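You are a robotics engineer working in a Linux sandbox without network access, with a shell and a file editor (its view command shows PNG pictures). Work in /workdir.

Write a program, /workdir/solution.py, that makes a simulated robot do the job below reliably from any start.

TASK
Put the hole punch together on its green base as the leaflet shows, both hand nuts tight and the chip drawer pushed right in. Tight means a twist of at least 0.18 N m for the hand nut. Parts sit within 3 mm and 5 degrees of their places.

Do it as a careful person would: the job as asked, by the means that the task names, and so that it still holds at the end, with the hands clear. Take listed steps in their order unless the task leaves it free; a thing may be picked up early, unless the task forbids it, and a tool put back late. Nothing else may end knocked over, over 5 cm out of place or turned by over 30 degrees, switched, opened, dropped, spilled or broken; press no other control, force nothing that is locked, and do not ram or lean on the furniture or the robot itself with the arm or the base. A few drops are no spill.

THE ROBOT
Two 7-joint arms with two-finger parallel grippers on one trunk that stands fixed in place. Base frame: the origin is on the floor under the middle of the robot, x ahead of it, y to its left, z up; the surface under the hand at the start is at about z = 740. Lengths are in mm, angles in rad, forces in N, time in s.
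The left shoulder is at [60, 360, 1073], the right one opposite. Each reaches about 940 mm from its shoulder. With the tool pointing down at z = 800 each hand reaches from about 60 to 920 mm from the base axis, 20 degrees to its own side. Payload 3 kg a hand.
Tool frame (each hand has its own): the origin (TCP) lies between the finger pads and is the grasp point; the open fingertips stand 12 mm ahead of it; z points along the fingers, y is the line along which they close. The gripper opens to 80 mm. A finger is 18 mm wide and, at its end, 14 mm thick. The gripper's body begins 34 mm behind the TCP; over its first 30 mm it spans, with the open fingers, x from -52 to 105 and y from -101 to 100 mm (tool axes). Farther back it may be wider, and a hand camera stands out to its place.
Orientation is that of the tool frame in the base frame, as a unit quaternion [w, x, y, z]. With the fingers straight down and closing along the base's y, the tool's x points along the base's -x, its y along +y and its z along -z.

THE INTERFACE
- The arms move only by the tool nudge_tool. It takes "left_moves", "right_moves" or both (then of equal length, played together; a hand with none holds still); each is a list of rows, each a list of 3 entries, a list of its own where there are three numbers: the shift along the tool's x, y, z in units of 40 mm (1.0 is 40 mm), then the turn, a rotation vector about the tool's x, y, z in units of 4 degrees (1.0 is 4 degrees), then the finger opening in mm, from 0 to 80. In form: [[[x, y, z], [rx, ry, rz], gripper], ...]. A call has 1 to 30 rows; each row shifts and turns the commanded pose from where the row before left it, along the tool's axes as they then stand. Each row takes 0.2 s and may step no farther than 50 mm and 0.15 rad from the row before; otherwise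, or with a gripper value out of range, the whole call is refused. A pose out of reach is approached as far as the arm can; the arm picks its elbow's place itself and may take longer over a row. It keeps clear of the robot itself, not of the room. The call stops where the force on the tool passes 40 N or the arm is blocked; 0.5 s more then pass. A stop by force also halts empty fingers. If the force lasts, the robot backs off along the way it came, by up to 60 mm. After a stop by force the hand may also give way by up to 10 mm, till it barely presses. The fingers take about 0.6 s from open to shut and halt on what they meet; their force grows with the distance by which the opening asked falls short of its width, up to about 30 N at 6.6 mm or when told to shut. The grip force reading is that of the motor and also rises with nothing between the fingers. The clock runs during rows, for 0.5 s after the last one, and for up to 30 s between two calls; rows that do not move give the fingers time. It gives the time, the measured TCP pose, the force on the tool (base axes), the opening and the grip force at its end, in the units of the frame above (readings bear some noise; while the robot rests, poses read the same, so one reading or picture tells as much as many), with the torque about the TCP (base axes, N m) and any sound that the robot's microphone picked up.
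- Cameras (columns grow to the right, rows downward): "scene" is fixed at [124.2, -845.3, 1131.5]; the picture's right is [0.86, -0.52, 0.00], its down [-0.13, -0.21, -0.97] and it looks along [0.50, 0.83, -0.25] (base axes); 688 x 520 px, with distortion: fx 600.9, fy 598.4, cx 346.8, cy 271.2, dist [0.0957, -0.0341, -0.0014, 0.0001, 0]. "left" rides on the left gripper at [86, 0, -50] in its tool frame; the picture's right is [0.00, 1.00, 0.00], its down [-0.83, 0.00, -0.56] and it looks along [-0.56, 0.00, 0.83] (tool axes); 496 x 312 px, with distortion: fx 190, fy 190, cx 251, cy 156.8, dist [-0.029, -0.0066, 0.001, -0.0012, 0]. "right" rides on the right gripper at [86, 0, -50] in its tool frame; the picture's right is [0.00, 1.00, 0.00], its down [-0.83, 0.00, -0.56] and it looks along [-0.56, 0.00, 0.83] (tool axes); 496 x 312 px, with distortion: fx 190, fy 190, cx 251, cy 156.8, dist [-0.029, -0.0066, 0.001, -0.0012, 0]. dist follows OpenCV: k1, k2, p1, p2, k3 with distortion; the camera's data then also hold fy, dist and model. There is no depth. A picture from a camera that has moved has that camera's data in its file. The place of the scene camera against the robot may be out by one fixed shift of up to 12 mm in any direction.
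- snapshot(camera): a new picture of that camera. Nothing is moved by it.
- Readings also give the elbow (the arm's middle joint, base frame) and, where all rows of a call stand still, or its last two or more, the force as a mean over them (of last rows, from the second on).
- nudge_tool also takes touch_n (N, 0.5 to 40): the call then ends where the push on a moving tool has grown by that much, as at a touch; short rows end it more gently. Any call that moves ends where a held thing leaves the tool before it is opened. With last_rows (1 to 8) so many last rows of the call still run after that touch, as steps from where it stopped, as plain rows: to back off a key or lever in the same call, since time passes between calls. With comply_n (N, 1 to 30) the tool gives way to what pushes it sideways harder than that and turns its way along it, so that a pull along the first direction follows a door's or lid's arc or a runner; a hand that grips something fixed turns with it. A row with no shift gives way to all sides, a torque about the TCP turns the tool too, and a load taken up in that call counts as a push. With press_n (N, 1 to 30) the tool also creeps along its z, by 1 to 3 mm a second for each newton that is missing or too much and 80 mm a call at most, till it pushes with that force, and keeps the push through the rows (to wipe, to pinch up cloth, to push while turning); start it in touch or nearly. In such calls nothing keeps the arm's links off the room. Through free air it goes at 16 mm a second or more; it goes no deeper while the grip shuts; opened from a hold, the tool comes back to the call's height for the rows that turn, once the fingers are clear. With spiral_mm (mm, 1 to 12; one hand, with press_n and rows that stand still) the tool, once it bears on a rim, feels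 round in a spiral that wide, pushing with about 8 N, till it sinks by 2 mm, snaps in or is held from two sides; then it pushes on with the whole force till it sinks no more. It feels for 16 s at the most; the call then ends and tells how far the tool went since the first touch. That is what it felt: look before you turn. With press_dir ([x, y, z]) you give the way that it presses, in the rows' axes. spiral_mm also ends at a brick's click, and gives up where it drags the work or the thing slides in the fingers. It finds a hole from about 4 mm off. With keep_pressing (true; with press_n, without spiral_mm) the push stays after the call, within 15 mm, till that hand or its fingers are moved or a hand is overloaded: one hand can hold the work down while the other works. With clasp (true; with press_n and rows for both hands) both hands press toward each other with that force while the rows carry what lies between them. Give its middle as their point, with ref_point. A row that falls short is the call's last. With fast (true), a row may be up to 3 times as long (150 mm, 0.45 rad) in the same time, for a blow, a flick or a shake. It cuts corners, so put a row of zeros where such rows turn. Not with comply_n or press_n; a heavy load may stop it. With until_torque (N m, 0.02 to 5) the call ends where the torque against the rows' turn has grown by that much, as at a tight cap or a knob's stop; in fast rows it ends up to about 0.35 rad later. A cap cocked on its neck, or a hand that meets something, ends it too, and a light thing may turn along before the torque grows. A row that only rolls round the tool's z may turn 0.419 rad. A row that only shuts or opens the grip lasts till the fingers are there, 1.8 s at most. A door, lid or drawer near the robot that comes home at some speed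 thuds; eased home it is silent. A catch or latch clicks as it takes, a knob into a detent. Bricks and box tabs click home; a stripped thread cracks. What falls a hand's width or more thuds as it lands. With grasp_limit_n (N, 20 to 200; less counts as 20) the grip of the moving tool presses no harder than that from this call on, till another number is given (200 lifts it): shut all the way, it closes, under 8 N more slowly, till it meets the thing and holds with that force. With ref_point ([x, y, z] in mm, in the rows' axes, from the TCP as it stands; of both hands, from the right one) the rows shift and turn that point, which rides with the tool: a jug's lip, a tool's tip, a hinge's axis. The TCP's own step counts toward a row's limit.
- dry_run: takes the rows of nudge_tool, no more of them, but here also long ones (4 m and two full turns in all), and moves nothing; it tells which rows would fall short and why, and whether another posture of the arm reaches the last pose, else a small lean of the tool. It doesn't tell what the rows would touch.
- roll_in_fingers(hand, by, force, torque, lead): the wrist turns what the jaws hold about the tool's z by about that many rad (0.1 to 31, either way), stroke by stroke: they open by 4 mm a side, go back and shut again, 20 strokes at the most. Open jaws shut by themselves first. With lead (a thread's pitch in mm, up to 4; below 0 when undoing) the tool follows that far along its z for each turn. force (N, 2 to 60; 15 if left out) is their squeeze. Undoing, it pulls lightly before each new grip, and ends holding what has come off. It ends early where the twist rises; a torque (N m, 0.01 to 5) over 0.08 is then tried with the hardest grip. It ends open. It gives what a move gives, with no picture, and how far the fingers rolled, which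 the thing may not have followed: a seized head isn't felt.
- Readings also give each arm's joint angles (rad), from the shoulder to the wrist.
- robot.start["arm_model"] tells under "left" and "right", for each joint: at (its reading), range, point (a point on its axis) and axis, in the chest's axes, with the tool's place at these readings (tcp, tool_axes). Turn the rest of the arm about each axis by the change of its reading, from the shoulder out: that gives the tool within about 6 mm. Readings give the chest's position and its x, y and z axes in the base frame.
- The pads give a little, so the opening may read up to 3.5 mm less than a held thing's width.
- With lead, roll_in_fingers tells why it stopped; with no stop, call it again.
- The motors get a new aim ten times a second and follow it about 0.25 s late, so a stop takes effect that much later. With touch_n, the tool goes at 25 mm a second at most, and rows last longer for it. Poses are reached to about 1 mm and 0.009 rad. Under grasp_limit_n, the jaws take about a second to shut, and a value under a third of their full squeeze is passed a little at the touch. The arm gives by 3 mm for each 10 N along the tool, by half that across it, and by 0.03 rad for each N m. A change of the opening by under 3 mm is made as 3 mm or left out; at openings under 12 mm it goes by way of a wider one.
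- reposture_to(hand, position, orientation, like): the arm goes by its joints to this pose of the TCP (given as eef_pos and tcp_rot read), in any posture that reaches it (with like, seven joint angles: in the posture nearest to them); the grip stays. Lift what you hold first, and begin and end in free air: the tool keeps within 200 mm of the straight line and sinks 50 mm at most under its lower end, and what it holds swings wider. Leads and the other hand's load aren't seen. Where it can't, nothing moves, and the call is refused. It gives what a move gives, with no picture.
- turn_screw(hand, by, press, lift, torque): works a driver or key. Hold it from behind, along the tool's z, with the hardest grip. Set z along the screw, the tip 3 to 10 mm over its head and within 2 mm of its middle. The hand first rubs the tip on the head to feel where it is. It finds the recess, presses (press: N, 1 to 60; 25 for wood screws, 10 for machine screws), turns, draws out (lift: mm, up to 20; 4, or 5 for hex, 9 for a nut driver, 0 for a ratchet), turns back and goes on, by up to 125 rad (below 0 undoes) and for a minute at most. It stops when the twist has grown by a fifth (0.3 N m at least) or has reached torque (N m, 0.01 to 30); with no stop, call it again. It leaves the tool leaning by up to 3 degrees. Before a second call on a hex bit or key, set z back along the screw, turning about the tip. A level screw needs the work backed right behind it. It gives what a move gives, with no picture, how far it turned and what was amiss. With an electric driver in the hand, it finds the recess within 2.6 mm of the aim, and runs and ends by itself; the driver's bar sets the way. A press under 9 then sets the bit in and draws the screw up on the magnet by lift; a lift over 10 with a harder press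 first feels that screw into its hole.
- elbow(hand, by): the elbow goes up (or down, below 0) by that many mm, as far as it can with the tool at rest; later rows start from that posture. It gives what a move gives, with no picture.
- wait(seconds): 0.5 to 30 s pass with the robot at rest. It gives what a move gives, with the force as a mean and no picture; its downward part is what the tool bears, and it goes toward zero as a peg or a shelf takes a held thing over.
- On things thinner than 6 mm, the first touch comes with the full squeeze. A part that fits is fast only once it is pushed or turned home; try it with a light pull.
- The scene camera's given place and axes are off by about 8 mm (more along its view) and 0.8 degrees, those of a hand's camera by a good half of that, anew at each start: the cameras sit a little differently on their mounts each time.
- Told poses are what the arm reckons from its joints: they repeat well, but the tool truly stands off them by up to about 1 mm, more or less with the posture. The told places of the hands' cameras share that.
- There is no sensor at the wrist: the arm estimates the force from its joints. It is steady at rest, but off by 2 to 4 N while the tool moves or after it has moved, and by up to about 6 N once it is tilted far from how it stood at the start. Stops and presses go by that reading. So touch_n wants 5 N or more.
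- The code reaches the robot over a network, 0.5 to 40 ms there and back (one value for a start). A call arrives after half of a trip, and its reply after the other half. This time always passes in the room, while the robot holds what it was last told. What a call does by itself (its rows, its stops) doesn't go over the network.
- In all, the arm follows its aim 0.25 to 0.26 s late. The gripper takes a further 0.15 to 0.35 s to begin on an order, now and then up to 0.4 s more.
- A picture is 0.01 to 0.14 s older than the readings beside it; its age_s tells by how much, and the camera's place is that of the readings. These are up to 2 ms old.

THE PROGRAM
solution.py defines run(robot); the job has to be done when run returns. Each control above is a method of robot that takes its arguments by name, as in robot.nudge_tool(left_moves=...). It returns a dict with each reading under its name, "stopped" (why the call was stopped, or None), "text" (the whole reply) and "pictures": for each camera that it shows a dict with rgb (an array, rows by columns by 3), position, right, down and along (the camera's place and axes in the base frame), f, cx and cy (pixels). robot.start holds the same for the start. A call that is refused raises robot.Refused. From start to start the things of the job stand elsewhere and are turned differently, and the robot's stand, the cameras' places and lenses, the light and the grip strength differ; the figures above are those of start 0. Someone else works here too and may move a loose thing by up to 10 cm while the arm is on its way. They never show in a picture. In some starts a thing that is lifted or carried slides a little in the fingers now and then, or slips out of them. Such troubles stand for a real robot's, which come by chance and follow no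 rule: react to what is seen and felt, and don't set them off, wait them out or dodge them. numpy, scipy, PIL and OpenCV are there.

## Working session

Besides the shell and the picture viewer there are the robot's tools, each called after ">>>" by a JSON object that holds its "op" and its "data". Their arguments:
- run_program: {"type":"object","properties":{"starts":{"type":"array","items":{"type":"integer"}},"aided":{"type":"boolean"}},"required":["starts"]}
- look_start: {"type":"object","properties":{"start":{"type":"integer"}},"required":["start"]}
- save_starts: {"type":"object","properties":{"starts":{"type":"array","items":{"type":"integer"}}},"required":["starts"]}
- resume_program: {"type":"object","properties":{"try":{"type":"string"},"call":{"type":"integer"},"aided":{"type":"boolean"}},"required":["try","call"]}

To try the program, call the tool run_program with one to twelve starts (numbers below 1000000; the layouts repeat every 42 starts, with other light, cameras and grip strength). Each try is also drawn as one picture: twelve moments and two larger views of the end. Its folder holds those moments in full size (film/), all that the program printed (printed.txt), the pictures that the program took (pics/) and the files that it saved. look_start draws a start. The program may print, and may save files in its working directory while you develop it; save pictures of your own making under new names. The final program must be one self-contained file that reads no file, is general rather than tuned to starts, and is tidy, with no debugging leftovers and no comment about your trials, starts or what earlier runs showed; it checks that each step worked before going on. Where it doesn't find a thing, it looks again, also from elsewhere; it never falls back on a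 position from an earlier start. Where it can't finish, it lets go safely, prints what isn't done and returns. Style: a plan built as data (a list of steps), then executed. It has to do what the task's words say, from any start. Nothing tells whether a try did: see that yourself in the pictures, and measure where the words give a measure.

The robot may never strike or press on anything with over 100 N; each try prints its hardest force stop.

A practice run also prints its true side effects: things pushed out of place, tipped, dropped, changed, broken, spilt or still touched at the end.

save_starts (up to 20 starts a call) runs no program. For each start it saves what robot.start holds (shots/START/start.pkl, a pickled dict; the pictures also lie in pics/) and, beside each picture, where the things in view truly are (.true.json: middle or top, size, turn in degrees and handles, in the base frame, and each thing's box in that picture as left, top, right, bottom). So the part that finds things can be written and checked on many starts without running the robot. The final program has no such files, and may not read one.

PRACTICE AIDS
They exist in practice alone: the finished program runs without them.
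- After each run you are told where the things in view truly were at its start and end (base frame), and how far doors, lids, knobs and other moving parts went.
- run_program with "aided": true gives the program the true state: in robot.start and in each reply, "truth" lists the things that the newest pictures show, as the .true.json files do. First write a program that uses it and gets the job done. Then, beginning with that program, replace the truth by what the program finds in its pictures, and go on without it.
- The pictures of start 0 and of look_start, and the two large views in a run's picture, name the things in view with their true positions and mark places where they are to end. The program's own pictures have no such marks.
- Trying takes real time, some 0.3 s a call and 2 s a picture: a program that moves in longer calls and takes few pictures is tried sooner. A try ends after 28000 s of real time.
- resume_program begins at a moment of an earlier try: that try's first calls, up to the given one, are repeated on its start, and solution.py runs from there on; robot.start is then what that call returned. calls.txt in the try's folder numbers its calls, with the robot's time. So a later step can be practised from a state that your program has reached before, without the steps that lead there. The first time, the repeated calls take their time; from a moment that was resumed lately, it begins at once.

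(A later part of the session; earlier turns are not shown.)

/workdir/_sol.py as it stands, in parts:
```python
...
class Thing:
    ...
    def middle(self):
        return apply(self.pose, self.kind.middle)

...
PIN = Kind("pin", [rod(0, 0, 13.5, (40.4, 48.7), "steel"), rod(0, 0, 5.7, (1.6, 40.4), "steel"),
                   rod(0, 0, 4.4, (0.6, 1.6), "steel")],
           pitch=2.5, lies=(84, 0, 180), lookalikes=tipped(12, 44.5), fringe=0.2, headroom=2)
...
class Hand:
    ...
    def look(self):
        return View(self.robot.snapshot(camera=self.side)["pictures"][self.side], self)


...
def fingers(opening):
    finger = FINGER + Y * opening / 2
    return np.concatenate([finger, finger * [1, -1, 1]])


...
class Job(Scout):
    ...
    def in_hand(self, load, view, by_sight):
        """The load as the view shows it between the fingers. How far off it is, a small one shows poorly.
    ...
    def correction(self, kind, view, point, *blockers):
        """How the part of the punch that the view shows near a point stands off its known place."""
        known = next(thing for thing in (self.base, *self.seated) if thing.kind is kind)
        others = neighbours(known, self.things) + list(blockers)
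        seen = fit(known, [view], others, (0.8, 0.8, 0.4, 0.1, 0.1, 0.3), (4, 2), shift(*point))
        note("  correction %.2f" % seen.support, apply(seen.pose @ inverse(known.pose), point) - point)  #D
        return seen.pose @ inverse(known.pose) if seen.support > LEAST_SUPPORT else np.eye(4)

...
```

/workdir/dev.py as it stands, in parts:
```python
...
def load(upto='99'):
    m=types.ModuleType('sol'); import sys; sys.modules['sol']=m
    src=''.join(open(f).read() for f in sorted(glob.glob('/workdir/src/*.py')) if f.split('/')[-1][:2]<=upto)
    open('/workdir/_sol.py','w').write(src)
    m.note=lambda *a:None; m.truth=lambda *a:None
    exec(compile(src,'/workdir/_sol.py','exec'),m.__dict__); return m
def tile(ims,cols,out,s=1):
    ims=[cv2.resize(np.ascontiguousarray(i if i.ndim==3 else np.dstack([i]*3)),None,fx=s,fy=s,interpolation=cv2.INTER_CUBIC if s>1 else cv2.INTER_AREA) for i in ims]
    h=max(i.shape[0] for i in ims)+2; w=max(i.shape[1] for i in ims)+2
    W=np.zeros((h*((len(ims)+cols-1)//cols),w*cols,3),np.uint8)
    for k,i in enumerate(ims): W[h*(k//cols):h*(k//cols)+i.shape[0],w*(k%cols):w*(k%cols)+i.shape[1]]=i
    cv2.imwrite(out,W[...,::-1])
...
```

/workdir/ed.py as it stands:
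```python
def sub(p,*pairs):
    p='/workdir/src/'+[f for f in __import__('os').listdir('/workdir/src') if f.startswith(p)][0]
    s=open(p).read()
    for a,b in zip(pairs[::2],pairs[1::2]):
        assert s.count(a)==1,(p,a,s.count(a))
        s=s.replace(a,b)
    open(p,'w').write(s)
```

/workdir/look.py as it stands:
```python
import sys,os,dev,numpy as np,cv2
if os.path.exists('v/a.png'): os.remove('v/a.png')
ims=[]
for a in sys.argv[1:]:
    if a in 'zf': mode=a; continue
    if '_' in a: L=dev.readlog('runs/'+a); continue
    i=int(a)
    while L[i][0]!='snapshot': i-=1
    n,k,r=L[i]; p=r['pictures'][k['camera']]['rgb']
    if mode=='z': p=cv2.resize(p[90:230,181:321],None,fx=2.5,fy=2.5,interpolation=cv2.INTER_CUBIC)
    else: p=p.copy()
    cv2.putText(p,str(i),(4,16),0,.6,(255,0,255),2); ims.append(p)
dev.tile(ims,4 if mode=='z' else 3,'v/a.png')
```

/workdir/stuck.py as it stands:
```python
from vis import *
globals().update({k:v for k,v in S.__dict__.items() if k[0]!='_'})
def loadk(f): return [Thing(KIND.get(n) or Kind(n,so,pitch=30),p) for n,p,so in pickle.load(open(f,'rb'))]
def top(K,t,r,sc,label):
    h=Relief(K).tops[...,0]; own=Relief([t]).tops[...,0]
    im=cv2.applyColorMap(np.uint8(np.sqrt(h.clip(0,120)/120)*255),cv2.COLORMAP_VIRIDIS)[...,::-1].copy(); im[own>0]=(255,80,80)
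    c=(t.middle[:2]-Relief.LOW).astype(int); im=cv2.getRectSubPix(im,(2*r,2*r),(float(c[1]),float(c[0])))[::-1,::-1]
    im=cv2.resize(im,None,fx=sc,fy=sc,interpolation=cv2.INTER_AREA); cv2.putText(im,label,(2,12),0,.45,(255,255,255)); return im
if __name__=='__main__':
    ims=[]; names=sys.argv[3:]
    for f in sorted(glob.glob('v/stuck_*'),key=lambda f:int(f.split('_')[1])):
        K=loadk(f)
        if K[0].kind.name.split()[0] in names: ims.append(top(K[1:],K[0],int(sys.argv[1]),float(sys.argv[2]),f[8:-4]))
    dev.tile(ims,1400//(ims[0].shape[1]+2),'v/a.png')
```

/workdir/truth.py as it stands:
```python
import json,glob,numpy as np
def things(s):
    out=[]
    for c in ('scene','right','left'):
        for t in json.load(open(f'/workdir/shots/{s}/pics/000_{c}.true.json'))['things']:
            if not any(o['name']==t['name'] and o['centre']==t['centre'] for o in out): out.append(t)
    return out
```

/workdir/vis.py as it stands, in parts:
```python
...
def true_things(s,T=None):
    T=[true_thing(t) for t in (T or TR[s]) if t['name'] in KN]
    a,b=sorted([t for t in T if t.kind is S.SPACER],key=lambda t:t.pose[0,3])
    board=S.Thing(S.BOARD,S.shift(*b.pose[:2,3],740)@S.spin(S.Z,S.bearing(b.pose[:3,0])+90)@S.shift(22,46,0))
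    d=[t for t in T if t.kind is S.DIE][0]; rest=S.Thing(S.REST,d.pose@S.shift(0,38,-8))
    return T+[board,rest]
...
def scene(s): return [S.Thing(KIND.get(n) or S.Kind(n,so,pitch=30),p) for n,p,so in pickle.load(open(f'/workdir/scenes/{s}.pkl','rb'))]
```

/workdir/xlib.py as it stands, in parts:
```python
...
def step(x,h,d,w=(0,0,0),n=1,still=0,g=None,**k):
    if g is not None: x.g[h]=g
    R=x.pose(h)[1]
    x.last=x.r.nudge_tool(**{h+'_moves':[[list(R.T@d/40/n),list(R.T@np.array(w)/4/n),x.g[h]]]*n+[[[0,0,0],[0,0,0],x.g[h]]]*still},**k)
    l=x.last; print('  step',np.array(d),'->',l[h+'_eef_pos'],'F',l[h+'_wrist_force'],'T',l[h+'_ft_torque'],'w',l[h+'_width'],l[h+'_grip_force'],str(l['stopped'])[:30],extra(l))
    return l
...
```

```bash
cd /workdir; for f in runs/03[3-9]*/notes.txt; do awk -v f=$(echo $f | cut -d/ -f2) '/MOVE/{on=($0~/chip drawer fit/)} on&&/in hand|insert|TRUE|pushed|  off/{print f, substr($0,1,100)}' $f; done | cut -c1-130
```

```text
033_start1 518   in hand 0.57  [-0.5  0.  -0.6] [ 0.2 -0.1 -0.1]
033_start1 518   off [-1.6  0.7 -0.1] 0.4
033_start1 519   off [ 0.3 -1.1 -0.5] 0.4
033_start1 520   off [ 0.7  0.7 -0.3] 0.4
033_start1 520   TRUE [583.0, 100.0, 751.0] est [584.2  99.4 749.8] yaw -90.0 tilt 1
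033_start1 521   insert 43.9 of 44.0 [43.9 -0.4 -0.3] [-1.2 -0.8  1.1] 
033_start1 524   TRUE [628.0, 100.0, 750.0] est [628.6  99.8 749.7] yaw -90.0 tilt 2
033_start1 529   pushed -0.1807043579496784 [-12.6   0.2  -0.6] 
033_start1 532   TRUE [658.0, 100.0, 750.0] est [658.6  99.8 750. ] yaw -90.0 tilt 0
033_start27 489   in hand 0.60  [-0.1 -0.2 -0.1] [ 0.2 -0.1 -0. ]
033_start27 489   off [-0.7 -1.1 -1.4] 0.3
033_start27 490   off [ 0.7 -0.5  0.3] 0.3
033_start27 490   TRUE [483.0, 100.0, 750.0] est [484.1 100.1 749.4] yaw -90.0 tilt 0
033_start27 491   insert 44.4 of 44.0 [44.4 -0.1  0.2] [-0.9  2.  -0.4] 
033_start27 494   TRUE [527.0, 100.0, 750.0] est [528.4  99.9 749.7] yaw -90.0 tilt 2
033_start27 499   pushed 0.09091078371007005 [-3.9  1.8  0.3] stopped in row 12 (left hand):
033_start27 502   TRUE [558.0, 100.0, 750.0] est [558.4  99.9 750. ] yaw -90.0 tilt 0
033_start29 526   in hand 0.79 FREE(0.56) [-1.6  0.  -0.1] [-0.  -1.8 -0. ]
033_start29 526   off [-2.   0.3  2.3] 2.1
033_start29 527   off [ 0.4  0.6 -0.8] 0.5
033_start29 527   TRUE [484.0, -50.0, 748.0] est [484.1 -50.5 749.9] yaw -90.0 tilt 0
033_start29 528   insert 6.0 of 44.0 [6.  0.2 0. ] [-0.8 -0.6  1.2]  the force on the tool changed by as much as
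033_start29 535   TRUE [429.0, -50.0, 748.0] est [429.7 -49.7 747.9] yaw -90.0 tilt 0
033_start29 544   in hand 0.80 FREE(0.59) [-1.6  0.2 -0.1] [-0.2 -2.1 -0.2]
033_start29 544   off [-0.9 -0.2 -2.9] 2.3
033_start29 545   off [ 0.5  0.3 -0.5] 0.0
033_start29 545   TRUE [483.0, -50.0, 750.0] est [484.  -50.3 750.1] yaw -90.0 tilt 0
033_start29 546   insert 6.4 of 44.0 [ 6.4 -0.3 -0.3] [-0.4 -1.7 -1.2] the force on the tool changed by as much 
033_start29 555   TRUE [404.0, -50.0, 748.0] est [404.8 -50.3 747.9] yaw -120.0 tilt 0
033_start29 563   in hand 0.59  [ 0.  -0.8  0.4] [-0.5 -0.2  0.2]
033_start29 563   off [ 1.4  1.6 -0.5] 0.2
033_start29 564   off [-0.7 -0.3  0. ] 0.1
033_start29 564   TRUE [484.0, -50.0, 749.0] est [484.9 -50.  749.6] yaw -91.0 tilt 0
033_start29 565   insert 44.6 of 44.0 [44.6  0.   0.4] [ 0.2 -1.9 -0.6] 
033_start29 568   TRUE [528.0, -50.0, 750.0] est [528.3 -50.3 749.7] yaw -90.0 tilt 2
033_start29 570   pushed 0.05119985703670428 [-8.2 -1.2 -0.7] 
033_start29 573   TRUE [558.0, -50.0, 750.0] est [558.3 -50.3 750. ] yaw -90.0 tilt 0
033_start3 147   TRUE [456.0, -200.0, 748.0] est [ 455.6 -200.3  748.2] yaw 120.0 tilt 0
033_start3 728   in hand 0.59  [ 0.  -0.2  0.1] [-0.4 -0.2  0.2]
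033_start3 728   off [ 0.6 -0.6  2.5] 0.6
033_start3 729   off [-1.   1.4 -0.7] 0.4
033_start3 730   off [ 0.5 -0.3 -0.1] 0.3
033_start3 730   TRUE [533.0, 100.0, 750.0] est [534.3 100.4 749.7] yaw -90.0 tilt 1
033_start3 731   insert 44.5 of 44.0 [44.5 -0.2 -0.4] [-2.  -1.   0.1] 
033_start3 734   TRUE [577.0, 100.0, 750.0] est [578.6 100.2 749.7] yaw -90.0 tilt 2
033_start3 736   pushed 0.07163021113332028 [-14.8  -0.2   0. ] 
033_start3 739   TRUE [608.0, 100.0, 750.0] est [608.6 100.2 750. ] yaw -90.0 tilt 0
033_start4 484   in hand 0.56  [-0.  -0.2  0.2] [ 0.2 -0.1  0.1]
033_start4 484   off [ 2.6 -1.  -0.1] 0.3
033_start4 485   off [-0.7 -0.1 -0.3] 0.3
033_start4 485   TRUE [634.0, -51.0, 749.0] est [635.1 -49.9 749.8] yaw -91.0 tilt 1
033_start4 486   insert 43.5 of 44.0 [43.5 -0.2 -0.3] [ 1.8 -0.1  0.3] 
033_start4 489   TRUE [678.0, -50.0, 750.0] est [678.6 -50.  749.7] yaw -90.0 tilt 2
033_start4 491   pushed 0.09909703285013419 [-13.2  -1.   -2. ] 
033_start4 494   TRUE [708.0, -51.0, 750.0] est [708.6 -50.  750. ] yaw -90.0 tilt 0
033_start41 518   in hand 0.57  [0.1 0.2 0.1] [ 0.1 -0.3 -0.4]
033_start41 518   off [ 2.3 -1.2 -0.1] 0.3
033_start41 519   off [-0.5  1.3 -0.3] 0.1
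033_start41 520   off [ 0.6 -0.5  0.4] 0.1
033_start41 520   TRUE [583.0, 99.0, 750.0] est [584.   99.9 749.4] yaw -90.0 tilt 0
033_start41 521   insert 43.6 of 44.0 [43.6 -0.1  0.4] [-1.4  0.4  0.3] 
033_start41 524   TRUE [627.0, 101.0, 750.0] est [628.3  99.4 749.7] yaw -90.0 tilt 2
033_start41 527   pushed 0.554585864497034 [-4.4  1.3  0.6] stopped in row 12 (left hand):
033_start41 530   TRUE [658.0, 101.0, 750.0] est [658.3  99.4 750. ] yaw -90.0 tilt 0
033_start5 575   in hand 0.60  [0.2 0.4 1. ] [-0.1  0.6 -0.2]
033_start5 575   off [-0.8  0.5  1. ] 0.4
033_start5 576   off [0.2 0.  0.8] 0.3
033_start5 576   TRUE [584.0, 50.0, 749.0] est [583.9  49.6 749.3] yaw -90.0 tilt 1
033_start5 577   insert 4.4 of 44.0 [ 4.4  0.7 -0.3] [-0.2 -0.9  0.3]  the force on the tool changed by as much
033_start5 585   TRUE [507.0, 1.0, 748.0] est [504.3  -0.9 748. ] yaw 120.0 tilt 0
033_start5 596   in hand 0.61  [-0.  -0.  -0.1] [ 0.1 -0.2 -0. ]
033_start5 596   off [-0.9 -0.6 -1. ] 0.1
033_start5 597   off [-0.2 -0.1 -0.2] 0.1
033_start5 597   TRUE [583.0, 50.0, 750.0] est [584.1  49.6 749.8] yaw -90.0 tilt 0
033_start5 598   insert 43.8 of 44.0 [43.8  0.5 -0.4] [-1.7 -1.2  0.5] 
033_start5 601   TRUE [626.0, 50.0, 750.0] est [628.   49.5 749.7] yaw -90.0 tilt 2
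033_start5 603   pushed -0.011095373413451947 [-10.6  -1.1   1.5] 
033_start5 606   TRUE [658.0, 50.0, 750.0] est [658.   49.4 750. ] yaw -90.0 tilt 0
033_start7 130   TRUE [380.0, 225.0, 748.0] est [379.6 225.5 748. ] yaw -60.0 tilt 0
033_start7 496   in hand 0.66  [ 0.  -0.6  0.1] [-0.1 -0.3  0. ]
033_start7 496   off [-0.7 -0.3 -0.3] 0.2
033_start7 496   TRUE [534.0, 150.0, 750.0] est [535.  150.1 749.8] yaw -90.0 tilt 0
033_start7 497   insert 43.9 of 44.0 [43.9 -0.1  0.3] [ 1.  -1.7  0.4] 
033_start7 500   TRUE [577.0, 150.0, 750.0] est [578.5 150.  749.7] yaw -90.0 tilt 2
033_start7 505   pushed 0.0021802189236549 [-12.7   0.9   1.9] 
033_start7 508   TRUE [608.0, 150.0, 750.0] est [608.5 150.  750. ] yaw -90.0 tilt 0
033_start8 483   in hand 0.55  [-0.1 -0.2  0.1] [ 0.3 -0.1  0. ]
033_start8 483   off [-1.7  0.  -1.8] 0.2
033_start8 484   off [-0.4  0.1 -0.4] 0.2
033_start8 484   TRUE [535.0, 50.0, 752.0] est [535.   49.7 749.9] yaw -90.0 tilt 0
033_start8 485   insert 43.5 of 44.0 [43.5 -0.3 -0.1] [-0.7  0.8 -1.4] 
033_start8 488   TRUE [577.0, 49.0, 750.0] est [579.   49.6 749.7] yaw -90.0 tilt 2
033_start8 490   pushed 0.12125779814134983 [-13.2   0.2   1.5] 
033_start8 493   TRUE [608.0, 49.0, 750.0] est [609.   49.6 750. ] yaw -90.0 tilt 0
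034_start128 508   in hand 0.59  [-0.4 -0.4 -0.4] [-0.4 -0.2  0.2]
034_start128 508   off [ 0.  -0.9  0.7] 0.2
034_start128 509   off [ 0.3 -0.9 -0.5] 0.2
034_start128 510   off [ 0.6  0.9 -0.1] 0.2
034_start128 510   TRUE [584.0, 0.0, 751.0] est [584.3  -0.5 750.2] yaw -90.0 tilt 0
034_start128 511   insert 12.3 of 44.0 [12.3  0.9 -0.7] [-1.2  0.9 -3.5]  the force on the tool changed by as muc
034_start128 519   TRUE [507.0, 1.0, 748.0] est [505.5   0.4 748. ] yaw 120.0 tilt 0
034_start128 530   in hand 0.68  [ 0.1 -0.2  0.2] [ 0.3 -0.3  0.1]
034_start128 530   off [-1.1  1.4 -0.2] 0.1
034_start128 531   off [-0.4  0.6 -0.3] 0.1
034_start128 531   TRUE [583.0, 0.0, 750.0] est [584.9  -0.3 750.3] yaw -90.0 tilt 1
034_start128 532   insert 43.5 of 44.0 [43.5  1.2 -0.1] [-3.   1.  -0.4] 
034_start128 535   TRUE [626.0, 1.0, 750.0] est [628.6   0.2 750.1] yaw -90.0 tilt 2
034_start128 537   pushed 0.053608708431788506 [-12.8   2.    0.4] 
034_start128 540   TRUE [658.0, 0.0, 750.0] est [658.6   0.2 750. ] yaw -90.0 tilt 0
034_start135 534   in hand 0.63  [-0.1 -0.2  0.6] [ 0.  -0.1 -0.1]
034_start135 534   off [-1.9 -0.9  0.6] 0.0
034_start135 535   off [ 0.6 -0.8  0.2] 0.1
034_start135 536   off [0.7 0.4 0.7] 0.1
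034_start135 536   TRUE [583.0, 50.0, 749.0] est [584.   49.2 749.5] yaw -90.0 tilt 0
034_start135 537   insert 43.6 of 44.0 [43.6 -0.2  0.4] [-0.8 -2.3 -0.3] 
034_start135 540   TRUE [626.0, 50.0, 750.0] est [628.4  49.4 750.1] yaw -90.0 tilt 2
034_start135 545   pushed 0.14197575920427788 [-2.5  0.8 -0.2] stopped in row 12 (left hand):
034_start135 548   TRUE [658.0, 50.0, 750.0] est [658.4  49.4 750. ] yaw -90.0 tilt 0
034_start136 561   in hand 0.80 FREE(0.60) [-1.2 -0.1  1.8] [-0.  -0.   0.1]
034_start136 561   off [-2.  -0.1  0.8] 0.5
034_start136 562   off [-0.4  0.3  0.6] 0.0
034_start136 562   TRUE [485.0, 50.0, 749.0] est [485.2  49.4 749.4] yaw -90.0 tilt 2
034_start136 563   insert 5.1 of 44.0 [ 5.1 -0.2  0.2] [-1.8 -0.9 -0.2]  the force on the tool changed by as much
034_start136 571   TRUE [407.0, 26.0, 748.0] est [406.1  25.2 747.9] yaw 120.0 tilt 0
034_start136 582   in hand 0.59  [0.1 0.1 0.3] [ 0.3 -0.3 -0.1]
034_start136 582   off [ 0.  -0.3  0.9] 0.3
034_start136 582   TRUE [484.0, 50.0, 749.0] est [485.3  49.8 749.5] yaw -91.0 tilt 0
034_start136 583   insert 43.6 of 44.0 [43.6 -0.8  0.3] [-0.7  1.8 -2.6] 
034_start136 586   TRUE [528.0, 49.0, 750.0] est [529.   49.7 750.1] yaw -90.0 tilt 2
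034_start136 588   pushed 0.2987134799654199 [-10.5   1.5  -1.1] 
034_start136 591   TRUE [558.0, 49.0, 750.0] est [559.   49.7 750. ] yaw -90.0 tilt 0
034_start137 500   in hand 0.63  [0. 0. 0.] [-0.1 -0.3 -0.2]
034_start137 500   off [ 0.6  0.8 -1.6] 0.3
034_start137 501   off [ 0.5 -0.  -1.4] 0.3
034_start137 502   off [ 0.2 -0.5  0.5] 0.3
034_start137 502   TRUE [534.0, 51.0, 750.0] est [534.6  50.8 749.8] yaw -89.0 tilt 1
034_start137 503   insert 43.9 of 44.0 [43.9 -0.8 -0.1] [-2.   1.5 -1.9] 
034_start137 506   TRUE [578.0, 50.0, 750.0] est [578.7  50.4 750.1] yaw -90.0 tilt 2
034_start137 508   pushed 0.2169715690721264 [-12.9   0.1  -2.2] 
034_start137 511   TRUE [608.0, 51.0, 750.0] est [608.7  50.3 750. ] yaw -90.0 tilt 0
034_start138 530   in hand 0.71  [ 0.   0.3 -0.1] [ 0.  -0.4 -0.3]
034_start138 530   off [-0.5  1.5  0.2] 0.0
034_start138 531   off [0.3 0.6 0. ] 0.1
034_start138 531   TRUE [583.0, -1.0, 750.0] est [584.6  -0.7 750.2] yaw -90.0 tilt 0
034_start138 532   insert 43.7 of 44.0 [43.7  0.2  0.2] [-1.   2.3 -1.1] 
034_start138 535   TRUE [627.0, 0.0, 750.0] est [628.7  -0.3 750.1] yaw -90.0 tilt 2
034_start138 537   pushed 0.09996957319131736 [-12.3   0.5   1.6] 
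034_start138 540   TRUE [658.0, 0.0, 750.0] est [658.7  -0.3 750. ] yaw -90.0 tilt 0
034_start139 478   in hand 0.64  [-0.2 -0.1  0.1] [-0.2 -0.2  0.1]
034_start139 478   off [-1.4 -0.3  1.5] 0.1
034_start139 479   off [ 0.3  0.1 -0.8] 0.1
034_start139 479   TRUE [534.0, -1.0, 751.0] est [534.5  -0.1 750.8] yaw -90.0 tilt 0
034_start139 480   insert 44.2 of 44.0 [44.2  0.   0.1] [-1.1  4.3 -1.1] 
034_start139 483   TRUE [578.0, -1.0, 750.0] est [578.7  -0.  750.1] yaw -90.0 tilt 2
034_start139 485   pushed -0.10317024011225782 [-10.1   2.6  -0.6] 
034_start139 488   TRUE [608.0, -1.0, 750.0] est [608.7  -0.  750. ] yaw -90.0 tilt 0
034_start141 509   in hand 0.79 FREE(0.57) [-2.  -0.1 -0.2] [-0.  -2.2 -0. ]
034_start141 509   off [-1.6 -1.  -3.4] 2.4
034_start141 510   off [ 0.3 -0.  -0.6] 0.3
034_start141 510   TRUE [584.0, 101.0, 751.0] est [584.9 100.6 750.3] yaw -90.0 tilt 0
034_start141 511   insert 5.3 of 44.0 [ 5.3 -0.1 -0.3] [-3.8 -0.4  1.4]  the force on the tool changed by as much
034_start141 518   TRUE [479.0, -1.0, 748.0] est [479.7   0.  748. ] yaw -60.0 tilt 0
034_start141 529   in hand 0.77 FREE(0.54) [-1.8  0.  -0.2] [-0.2 -2.2 -0.2]
034_start141 529   off [-2.4 -1.1 -1.9] 2.2
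034_start141 530   off [ 0.1 -0.7 -0.6] 0.3
034_start141 530   TRUE [584.0, 101.0, 751.0] est [584.9 101.1 750.3] yaw -89.0 tilt 0
034_start141 531   insert 5.4 of 44.0 [ 5.4 -1.4 -0.5] [-1.8  0.3 -1.7] the force on the tool changed by as much 
034_start141 538   TRUE [478.0, 1.0, 748.0] est [478.7   1.1 747.9] yaw -120.0 tilt 0
034_start141 546   in hand 0.56  [-0.1  0.5 -0.1] [-0.1 -0.1  0.1]
034_start141 546   off [-0.9  0.1  0.7] 0.2
034_start141 547   off [-0.1 -0.3 -0.8] 0.4
034_start141 547   TRUE [584.0, 100.0, 750.0] est [584.8 100.8 750.6] yaw -90.0 tilt 0
034_start141 548   insert 43.8 of 44.0 [43.8 -0.4 -0.4] [-1.4 -0.9 -0.8] 
034_start141 551   TRUE [628.0, 100.0, 750.0] est [628.9 100.4 750.1] yaw -90.0 tilt 2
034_start141 553   pushed 0.042517759209994246 [-12.1  -0.4  -0.2] 
034_start141 556   TRUE [658.0, 100.0, 750.0] est [658.9 100.4 750. ] yaw -90.0 tilt 0
034_start142 918   in hand 0.78 FREE(0.54) [-1.7 -0.5  0.2] [-0.1 -2.4  0.4]
034_start142 918   off [-5.5 -0.1  2.7] 2.8
034_start142 919   off [ 0.7 -0.3 -1.2] 0.2
034_start142 920   off [0.8 0.8 0.3] 0.1
034_start142 921   off [-1.  -0.3 -0.3] 0.1
034_start142 921   TRUE [483.0, 100.0, 751.0] est [485.7  99.6 750.4] yaw -90.0 tilt 2
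034_start142 922   insert 9.6 of 44.0 [ 9.6 -0.1 -0.4] [-1.4 -2.1  1.6]  the force on the tool changed by as much
034_start142 929   TRUE [403.0, 50.0, 748.0] est [404.1  49.6 747.9] yaw -59.0 tilt 0
034_start142 938   in hand 0.67  [-0.3 -0.   0. ] [-0.4 -0.1  0.1]
034_start142 938   off [-0.7  0.8  0.9] 0.4
034_start142 939   off [ 0.4  0.9 -0.1] 0.3
034_start142 940   off [ 0.5 -0.9  0.6] 0.5
034_start142 940   TRUE [484.0, 99.0, 750.0] est [484.4 100.2 750. ] yaw -90.0 tilt 1
034_start142 941   insert 44.0 of 44.0 [44.  -0.5  0.4] [ 0.1  0.8 -0.8] 
034_start142 944   TRUE [527.0, 100.0, 750.0] est [528.8  99.4 750.1] yaw -90.0 tilt 2
034_start142 948   pushed -0.016119212356502655 [-1.6  0.5 -1.6] stopped in row 12 (left hand):
034_start142 951   TRUE [558.0, 100.0, 750.0] est [558.8  99.4 750. ] yaw -90.0 tilt 0
035_start140 208   in hand 0.63  [0.  0.1 0.2] [-0.2 -0.3 -0.2]
035_start140 208   off [ 0.2 -0.   0.9] 0.2
035_start140 208   TRUE [483.0, 0.0, 749.0] est [484.3  -0.2 749.4] yaw -90.0 tilt 0
035_start140 209   insert 44.0 of 44.0 [44.   0.5  0.4] [0.  2.5 1.4] 
035_start140 212   TRUE [527.0, 0.0, 750.0] est [528.2  -0.  750.1] yaw -90.0 tilt 2
035_start140 215   pushed 0.18518407029332828 [-10.    2.2   0.6] 
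035_start140 218   TRUE [558.0, 0.0, 750.0] est [558.2  -0.1 750. ] yaw -90.0 tilt 0
039_start143 557   in hand 0.63  [0.1 0.2 0.2] [-0.1 -0.2  0.2]
039_start143 557   off [1.  1.3 2.7] 0.3
039_start143 558   off [ 0.3 -0.2  0.5] 0.3
039_start143 559   insert 44.6 of 44.0 [44.6  0.1  0.4] [-1.2  0.5  1.4] 
039_start143 567   pushed 0.12436321364250584 [-12.9   0.4   1.7] 
039_start144 507   in hand 0.69  [0.1 0.1 0.3] [-0.  -0.3 -0.2]
039_start144 507   off [-0.5 -0.5  0.9] 0.4
039_start144 508   insert 44.6 of 44.0 [44.6 -0.6  0.2] [-1.6  0.9  0.9] 
039_start144 516   pushed -0.21306790818109536 [-14.9  -0.7   1.3] 
039_start145 525   in hand 0.75 FREE(0.55) [-1.4 -0.2 -0.2] [ 0.  -2.6  0.1]
039_start145 525   off [-3.4  0.8 -4.8] 2.7
039_start145 526   off [ 0.4 -0.2  0.6] 0.3
039_start145 527   insert 44.4 of 44.0 [44.4 -0.4  0.5] [-1.7 -0.4  0.6] 
039_start145 533   pushed -0.012092204655582514 [-10.7  -0.5  -0.4] 
039_start146 565   in hand 0.80 FREE(0.57) [-1.4 -0.1  0.1] [-0.4 -2.  -0.1]
039_start146 565   off [-2.4  0.2  2.1] 2.0
039_start146 566   off [-0.  -0.1 -0.3] 0.1
039_start146 567   insert 6.0 of 44.0 [ 6.   0.6 -0.4] [ 0.2  1.  -1.2]  the force on the tool changed by as much
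039_start146 583   in hand 0.78 FREE(0.55) [-1.4 -0.3 -0.4] [-0.3 -3.6  0.4]
039_start146 583   off [-1.3  0.3 -5.7] 3.7
039_start146 584   off [-0.7 -0.9 -0.2] 0.4
039_start146 585   off [ 0.4  1.  -0.1] 0.1
039_start146 586   off [ 0.8 -0.4  0.4] 0.1
039_start146 587   insert 6.8 of 44.0 [ 6.8  0.8 -0.7] [-1.9  0.4 -0.7] the force on the tool changed by as much 
039_start146 602   in hand 0.79 FREE(0.58) [-1.9 -0.1 -0. ] [-0.6 -2.4  0.1]
039_start146 602   off [-1.7 -0.6 -2.9] 2.4
039_start146 603   off [-0.  -0.5 -0.7] 0.3
039_start146 604   insert 44.1 of 44.0 [44.1 -0.3  0. ] [-2.5 -0.4  0.6] 
039_start146 609   pushed -0.07909882031669599 [-15.6   0.3   2.4] 
039_start147 529   in hand 0.59  [-0.4  0.7 -0.2] [ 0.4 -0.1 -0.3]
039_start147 529   off [0.6 1.  1.7] 0.1
039_start147 530   off [ 0.4 -0.7 -0.1] 0.2
039_start147 531   insert 44.2 of 44.0 [44.2 -0.7  0.2] [ 0.7  0.2 -1.8] 
039_start147 536   pushed -0.17176779881507376 [-14.2  -0.2  -0.2] 
039_start148 549   in hand 0.63  [ 0.1 -0.7  0.1] [ 0.1 -0.2  0.1]
039_start148 549   off [ 0.2  0.4 -0.6] 0.4
039_start148 550   insert 43.9 of 44.0 [43.9  0.1  0.3] [-0.3  0.9  0.9] 
039_start148 558   pushed -0.12848851360409042 [-13.2   0.8   1.1] 
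039_start149 487   in hand 0.77 FREE(0.58) [-1.3 -0.4 -0.3] [ 0.3 -1.8  0.6]
039_start149 487   off [-3.2  1.4 -1.5] 1.9
039_start149 488   off [ 0.4  0.1 -0.4] 0.2
039_start149 489   insert 44.2 of 44.0 [44.2  0.9  0.3] [-1.4 -0.6  0.1] 
039_start149 497   pushed 0.19618874258484698 [-11.4  -1.3   2. ] 
039_start150 646   in hand 0.55  [-0.1  0.6  0.1] [-0.1 -0.2 -0. ]
039_start150 646   off [ 0.6  0.  -0.2] 0.3
039_start150 647   insert 43.6 of 44.0 [43.6 -0.7  0.6] [ 1.1  0.6 -0.4] 
039_start150 657   pushed 0.2257840686190253 [-13.3  -2.3  -0.5] 
```

```bash
cd /workdir; export OMP_NUM_THREADS=1 OPENBLAS_NUM_THREADS=1; python look.py f 039_start146 565 583 602 039_start147 529 039_start148 549 039_start150 646; grep -n "def draw" -A14 vis.py
```

```text
14:def draw(v,things,sc=2,others=(),mask=True,crop=None):
15-    im=cv2.resize(np.clip(v.rgb*(170/np.exp(v.hand.table_tint[2])),0,255).astype(np.uint8),None,fx=sc,fy=sc,interpolation=cv2.INTER_CUBIC)
16-    if mask:
17-        for c in cv2.findContours(cv2.resize((v.open_pixels()>.5).astype(np.uint8),None,fx=sc,fy=sc,interpolation=0),1,1)[0]: cv2.drawContours(im,[c],0,(0,255,255),1)
18-    A=[]
19-    for t in things:
20-        o=S.Outline(v,t.kind,t.pose,S.solids_of([x for x in [*things,*others] if x is not t]),2)
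21-        if not len(o.points): continue
22-        g,w=o.pull(np.zeros(len(o.points)),.6); A.append(o.anchors)
23-        for a,ww in zip(o.anchors,w):
24-            x,y=np.round((a+.5)*sc-.5).astype(int); im[max(y-1,0):y+1,max(x-1,0):x+1]=(0,255,0) if ww>.25 else (255,0,255)
25-    if crop:
26-        c=(v.project(things[0].middle)*sc).astype(int); im=cv2.getRectSubPix(im,(crop,crop),(float(c[0]),float(c[1])))
27-    return im
28-CAL=pickle.load(open('/workdir/cal7.pkl','rb')) if glob.glob('/workdir/cal7.pkl') else None
```

View /workdir/v/a.png

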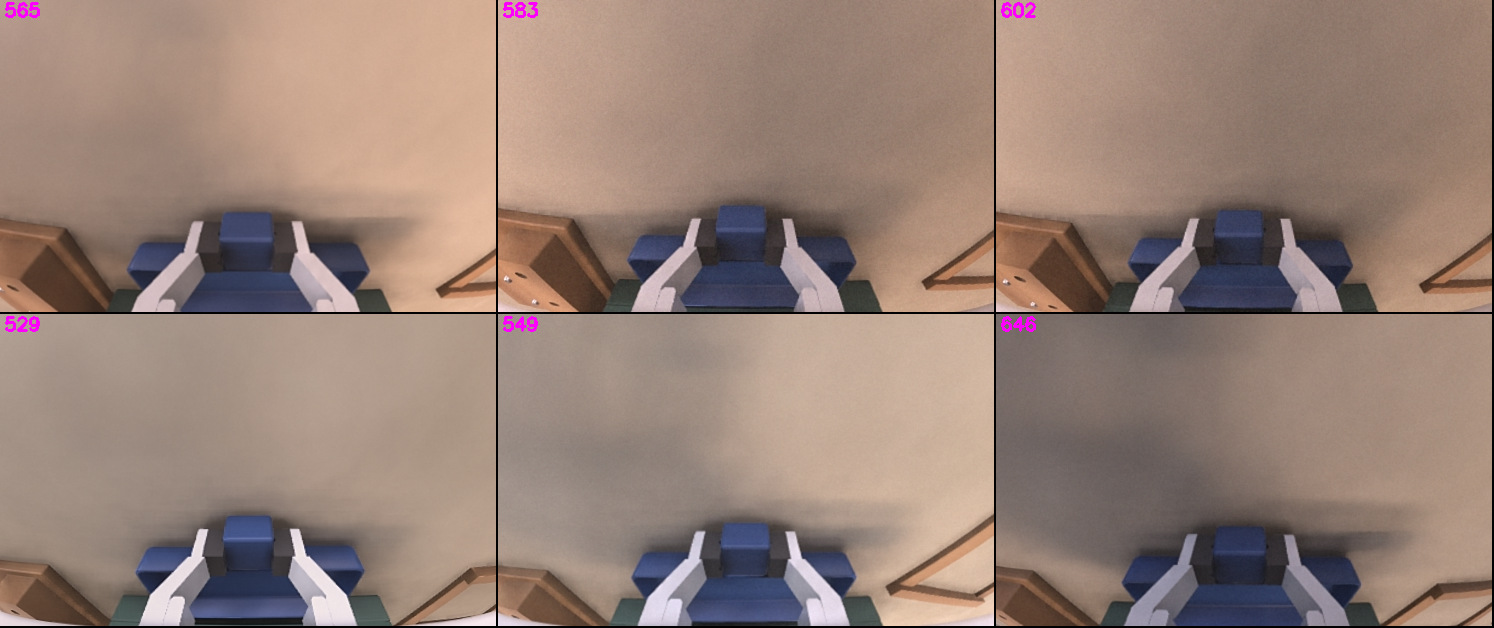

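```bash
cd /workdir; cat > e1.py <<'EOF'
from ed import sub
sub('60','''    Without 'by_sight' the picture taken at the mouth is too poor for more than telling a large slide in the fingers.
''','''    It is lined up by so many 'looks'; a single look only serves to tell a large slide in the fingers.
''','''    by_sight: bool = True
''','''    looks: int = 2
''','reserve=4, tries=1, by_sight=False)','reserve=4, tries=1, looks=1)','force=14, by_sight=False)','force=14, looks=0)')
sub('80','''        load, kind = hand.load, hand.load.kind
        marks''','''        load, kind, aim, by_sight = hand.load, hand.load.kind, goal, step.looks > 1
        marks''','''            if attempt < 1 + step.by_sight:
                view = hand.look()
                hand.load = self.in_hand(load, view, step.by_sight)
                held = Thing(kind, view.tool @ hand.load.pose)
                aim = self.correction(step.on, view, goal[:3, 3], held) @ goal if step.by_sight else goal
''','''            if attempt < step.looks:
                view = hand.look()
                hand.load = self.in_hand(load, view, by_sight)
                held = Thing(kind, view.tool @ hand.load.pose)
                aim = self.correction(step.on, view, goal[:3, 3], held) @ goal if by_sight else goal
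''')
EOF
python e1.py; sleep 420; sort -n v/pl.txt | cut -c1-220
```

```text
0; 19s; eL9 pin(3+0+0); eL11 pin(7+0+0); pin(1+0+7)
1; 23s; D44 die(1+0+0); eF14 pin(0+0+0); eL17 pin(2+4+0); eL6 pin(1+0+0)
2; 24s; eL12 spr(1+1+0); eL17 pin(2+1+0); eL17 pin(3+1+0); eF14 pin(0+1+0)
3; 26s; eF24 chi(0+0+0); eL12 spr(2+1+0); eF14 pin(0+0+0); eL9 pin(5+0+0); F14 pin(0+0+0)
4; 23s; D44 die(4+0+3); eF14 pin(0+0+0)
5; 31s; eL12 spr(2+1+0); eL6 pin(3+0+0); eL50 pin(3+1+0); F12 spr(0+1+0)
6; 46s; eL50 pin(3+0+0); eF14 pin(0+0+0); eL9 pin(3+0+0); eL14 pin(0+7+1)
7; 48s; D44 die(2+1+0); eF24 chi(0+0+0); eF12 spr(0+1+0); eL17 pin(2+0+0); eL14 pin(0+0+0)
8; 28s; D44 die(2+0+0); eL14 pin(1+2+0)
9; 41s; eL12 spr(2+1+0); eL14 pin(0+0+0); eF14 pin(0+0+0); eL9 pin(5+1+0)
10; 28s; eL14 pin(0+0+0); eL9 pin(5+1+0)
11; 46s; D44 die(2+0+0); eL17 pin(2+0+0); eL14 pin(0+0+0); eL14 pin(0+1+0); F14 pin(0+0+0)
12; 25s; eL12 spr(1+1+0); eL9 pin(3+1+0); eL14 pin(0+0+0); eF14 pin(0+0+0); eL17 pin(4+1+0)
13; 26s; D44 die(2+1+0); eL12 spr(2+2+0); eL14 pin(0+1+0)
14; 28s; eL12 spr(2+1+0); eL12 spr(1+1+0); eL17 pin(3+0+0)
15; 24s; eL12 spr(2+1+0); eL9 pin(4+0+0); spr(3+2+1)
16; 32s; F44 gui(0+1+0); eF14 pin(0+0+0); eL14 pin(0+0+1); L12 spr(1+1+0); STUCK pin [115. -73.  24.]
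17; 29s; eF14 pin(0+0+0); eL14 pin(0+0+0); eL14 pin(0+0+0); L12 spr(2+0+0); pin(1+1+4)
18; 28s; D44 die(2+1+0); eL14 pin(0+0+0); eL17 pin(2+0+0); eL9 pin(4+0+0); F12 spr(0+1+0); pin(1+1+5)
19; 25s; F44 gui(0+0+0); eL12 spr(1+0+0); eL17 pin(3+1+0); eF14 pin(1+2+0); eL14 pin(0+0+0)
20; 25s; eL9 pin(5+1+0); eL50 pin(4+1+0); eF14 pin(0+0+0); L14 pin(0+0+0)
21; 40s; D44 die(2+0+0); eL12 spr(4+1+0); eL14 pin(0+0+0); eF14 pin(1+0+0); F14 pin(0+1+0)
22; 20s; eL6 pin(2+1+0); eL14 pin(0+0+0)
23; 37s; eL51 pin(4+1+0); F14 pin(0+0+0); pin(1+0+6)
24; 21s; D44 die(2+0+0); eL9 pin(3+0+0)
25; 22s; eF14 pin(0+0+0); eF14 pin(0+0+0); spr(0+2+6)
26; 30s; D44 die(2+0+0); eL6 pin(1+0+0); eF14 pin(1+0+0); pin(1+0+5)
27; 44s; eF14 pin(0+0+0); eL9 pin(6+1+0); F44 gui(0+0+1); F14 pin(0+0+0); pin(1+1+5)
28; 25s; eL12 spr(1+0+0); eL12 spr(1+0+0); eL6 pin(1+0+0); eL17 pin(2+0+0)
29; 30s; eL9 pin(3+0+0); eL9 pin(3+0+0)
30; 33s; D44 die(2+1+0); eF14 pin(0+0+0); eL6 pin(1+0+0); eL14 pin(0+0+0)
```

```bash
cd /workdir; export OMP_NUM_THREADS=1 OPENBLAS_NUM_THREADS=1; sleep 150; sort -n v/pl.txt | tail -11 | cut -c1-220; ls v/stuck_*; cat > t4.py <<'EOF'
from stuck import *
K=scene(16)
for t in K: print(t.kind.name,t.middle.round(),round(t.tilt),round(t.support,2))
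for t in true_things(16):
    if t.kind is PIN: print('true',t.middle.round(),round(t.tilt))
f=sorted(glob.glob('v/stuck_16*'),key=__import__('os').path.getmtime)[-1]
K2=loadk(f); dev.tile([top(K2[1:],K2[0],250,2,f),top(K,K2[0],250,2,'start')],2,'v/a.png')
EOF
python t4.py
```

```text
31; 38s; D44 die(2+0+0); eL17 pin(2+0+0); eL6 pin(2+1+0); eL50 pin(3+0+0); eF14 pin(0+0+1)
32; 26s; eL17 pin(2+0+0); eL14 pin(0+1+0); F14 pin(0+0+0)
33; 40s; eF14 pin(0+1+0); spr(1+2+6)
34; 32s; eL12 spr(4+4+0); eF14 pin(0+0+0); eL14 pin(0+1+0); eF14 pin(0+1+0); D44 gui(0+1+1); D44 gui(0+1+2); F44 gui(0+0+0); spr(1+0+5)
35; 23s; eF14 pin(1+0+0); F14 pin(0+0+0)
36; 42s; eL6 pin(2+0+0); eL14 pin(0+0+0); eL9 pin(5+1+0); L12 spr(2+0+0)
37; 28s; eL6 pin(1+0+0); eF14 pin(0+0+0); L14 pin(1+0+0)
38; 34s; D44 die(2+1+0); eL17 pin(2+1+0); eL14 pin(0+0+0); eL9 pin(3+1+0); F14 pin(0+0+0)
39; 30s; D44 die(2+1+0); eL9 pin(5+1+0); eL14 pin(0+0+0); eL14 pin(0+0+0)
40; 38s; eL6 pin(1+2+0); spr(2+3+3)
41; 28s; eL12 spr(2+3+0); eL9 pin(4+2+0); eL14 pin(0+0+0); eL11 pin(6+0+0)
v/stuck_0_2.pkl
v/stuck_16_4.pkl
v/stuck_17_3.pkl
v/stuck_34_5.pkl
v/stuck_3_4.pkl
base [580. 100. 775.] 0 0.0
board [ 580. -115.  754.] 0 0.0
die plate [502. 246. 751.] 0 0.0
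guide block [488. 336. 783.] 0 0.0
slat rest [484. 280. 744.] 0 0.0
press bar [682.  42. 759.] 0 0.0
chip drawer [ 639. -372.  748.] 0 0.0
tray [268. 535. 756.] 0 0.0
tray [567. 530. 756.] 0 0.0
tray [560. 643. 756.] 0 0.0
leaflet [871. 582. 852.] 0 0.0
leaflet [893. 115. 852.] 0 0.0
hand nut [ 467. -241.  748.] 0 0.0
hand nut [601. -97. 756.] 0 0.0
spacer [ 558. -161.  758.] 0 0.0
spacer [ 514. -161.  758.] 0 0.0
spring [490.  53. 753.] 0 0.0
spring [443. 149. 753.] 0 0.0
spring [ 720. -129.  753.] 0 0.0
spring [ 566. -108.  761.] 0 0.0
pin [ 627. -244.  745.] 84 0.0
pin [660. 253. 745.] 84 0.0
pin [ 782. -163.  745.] 84 0.0
pin [507. -15. 764.] 180 0.0
true [ 781. -163.  745.] 84
true [513. -33. 749.] 96
true [ 626. -244.  745.] 84
true [660. 253. 745.] 84
```

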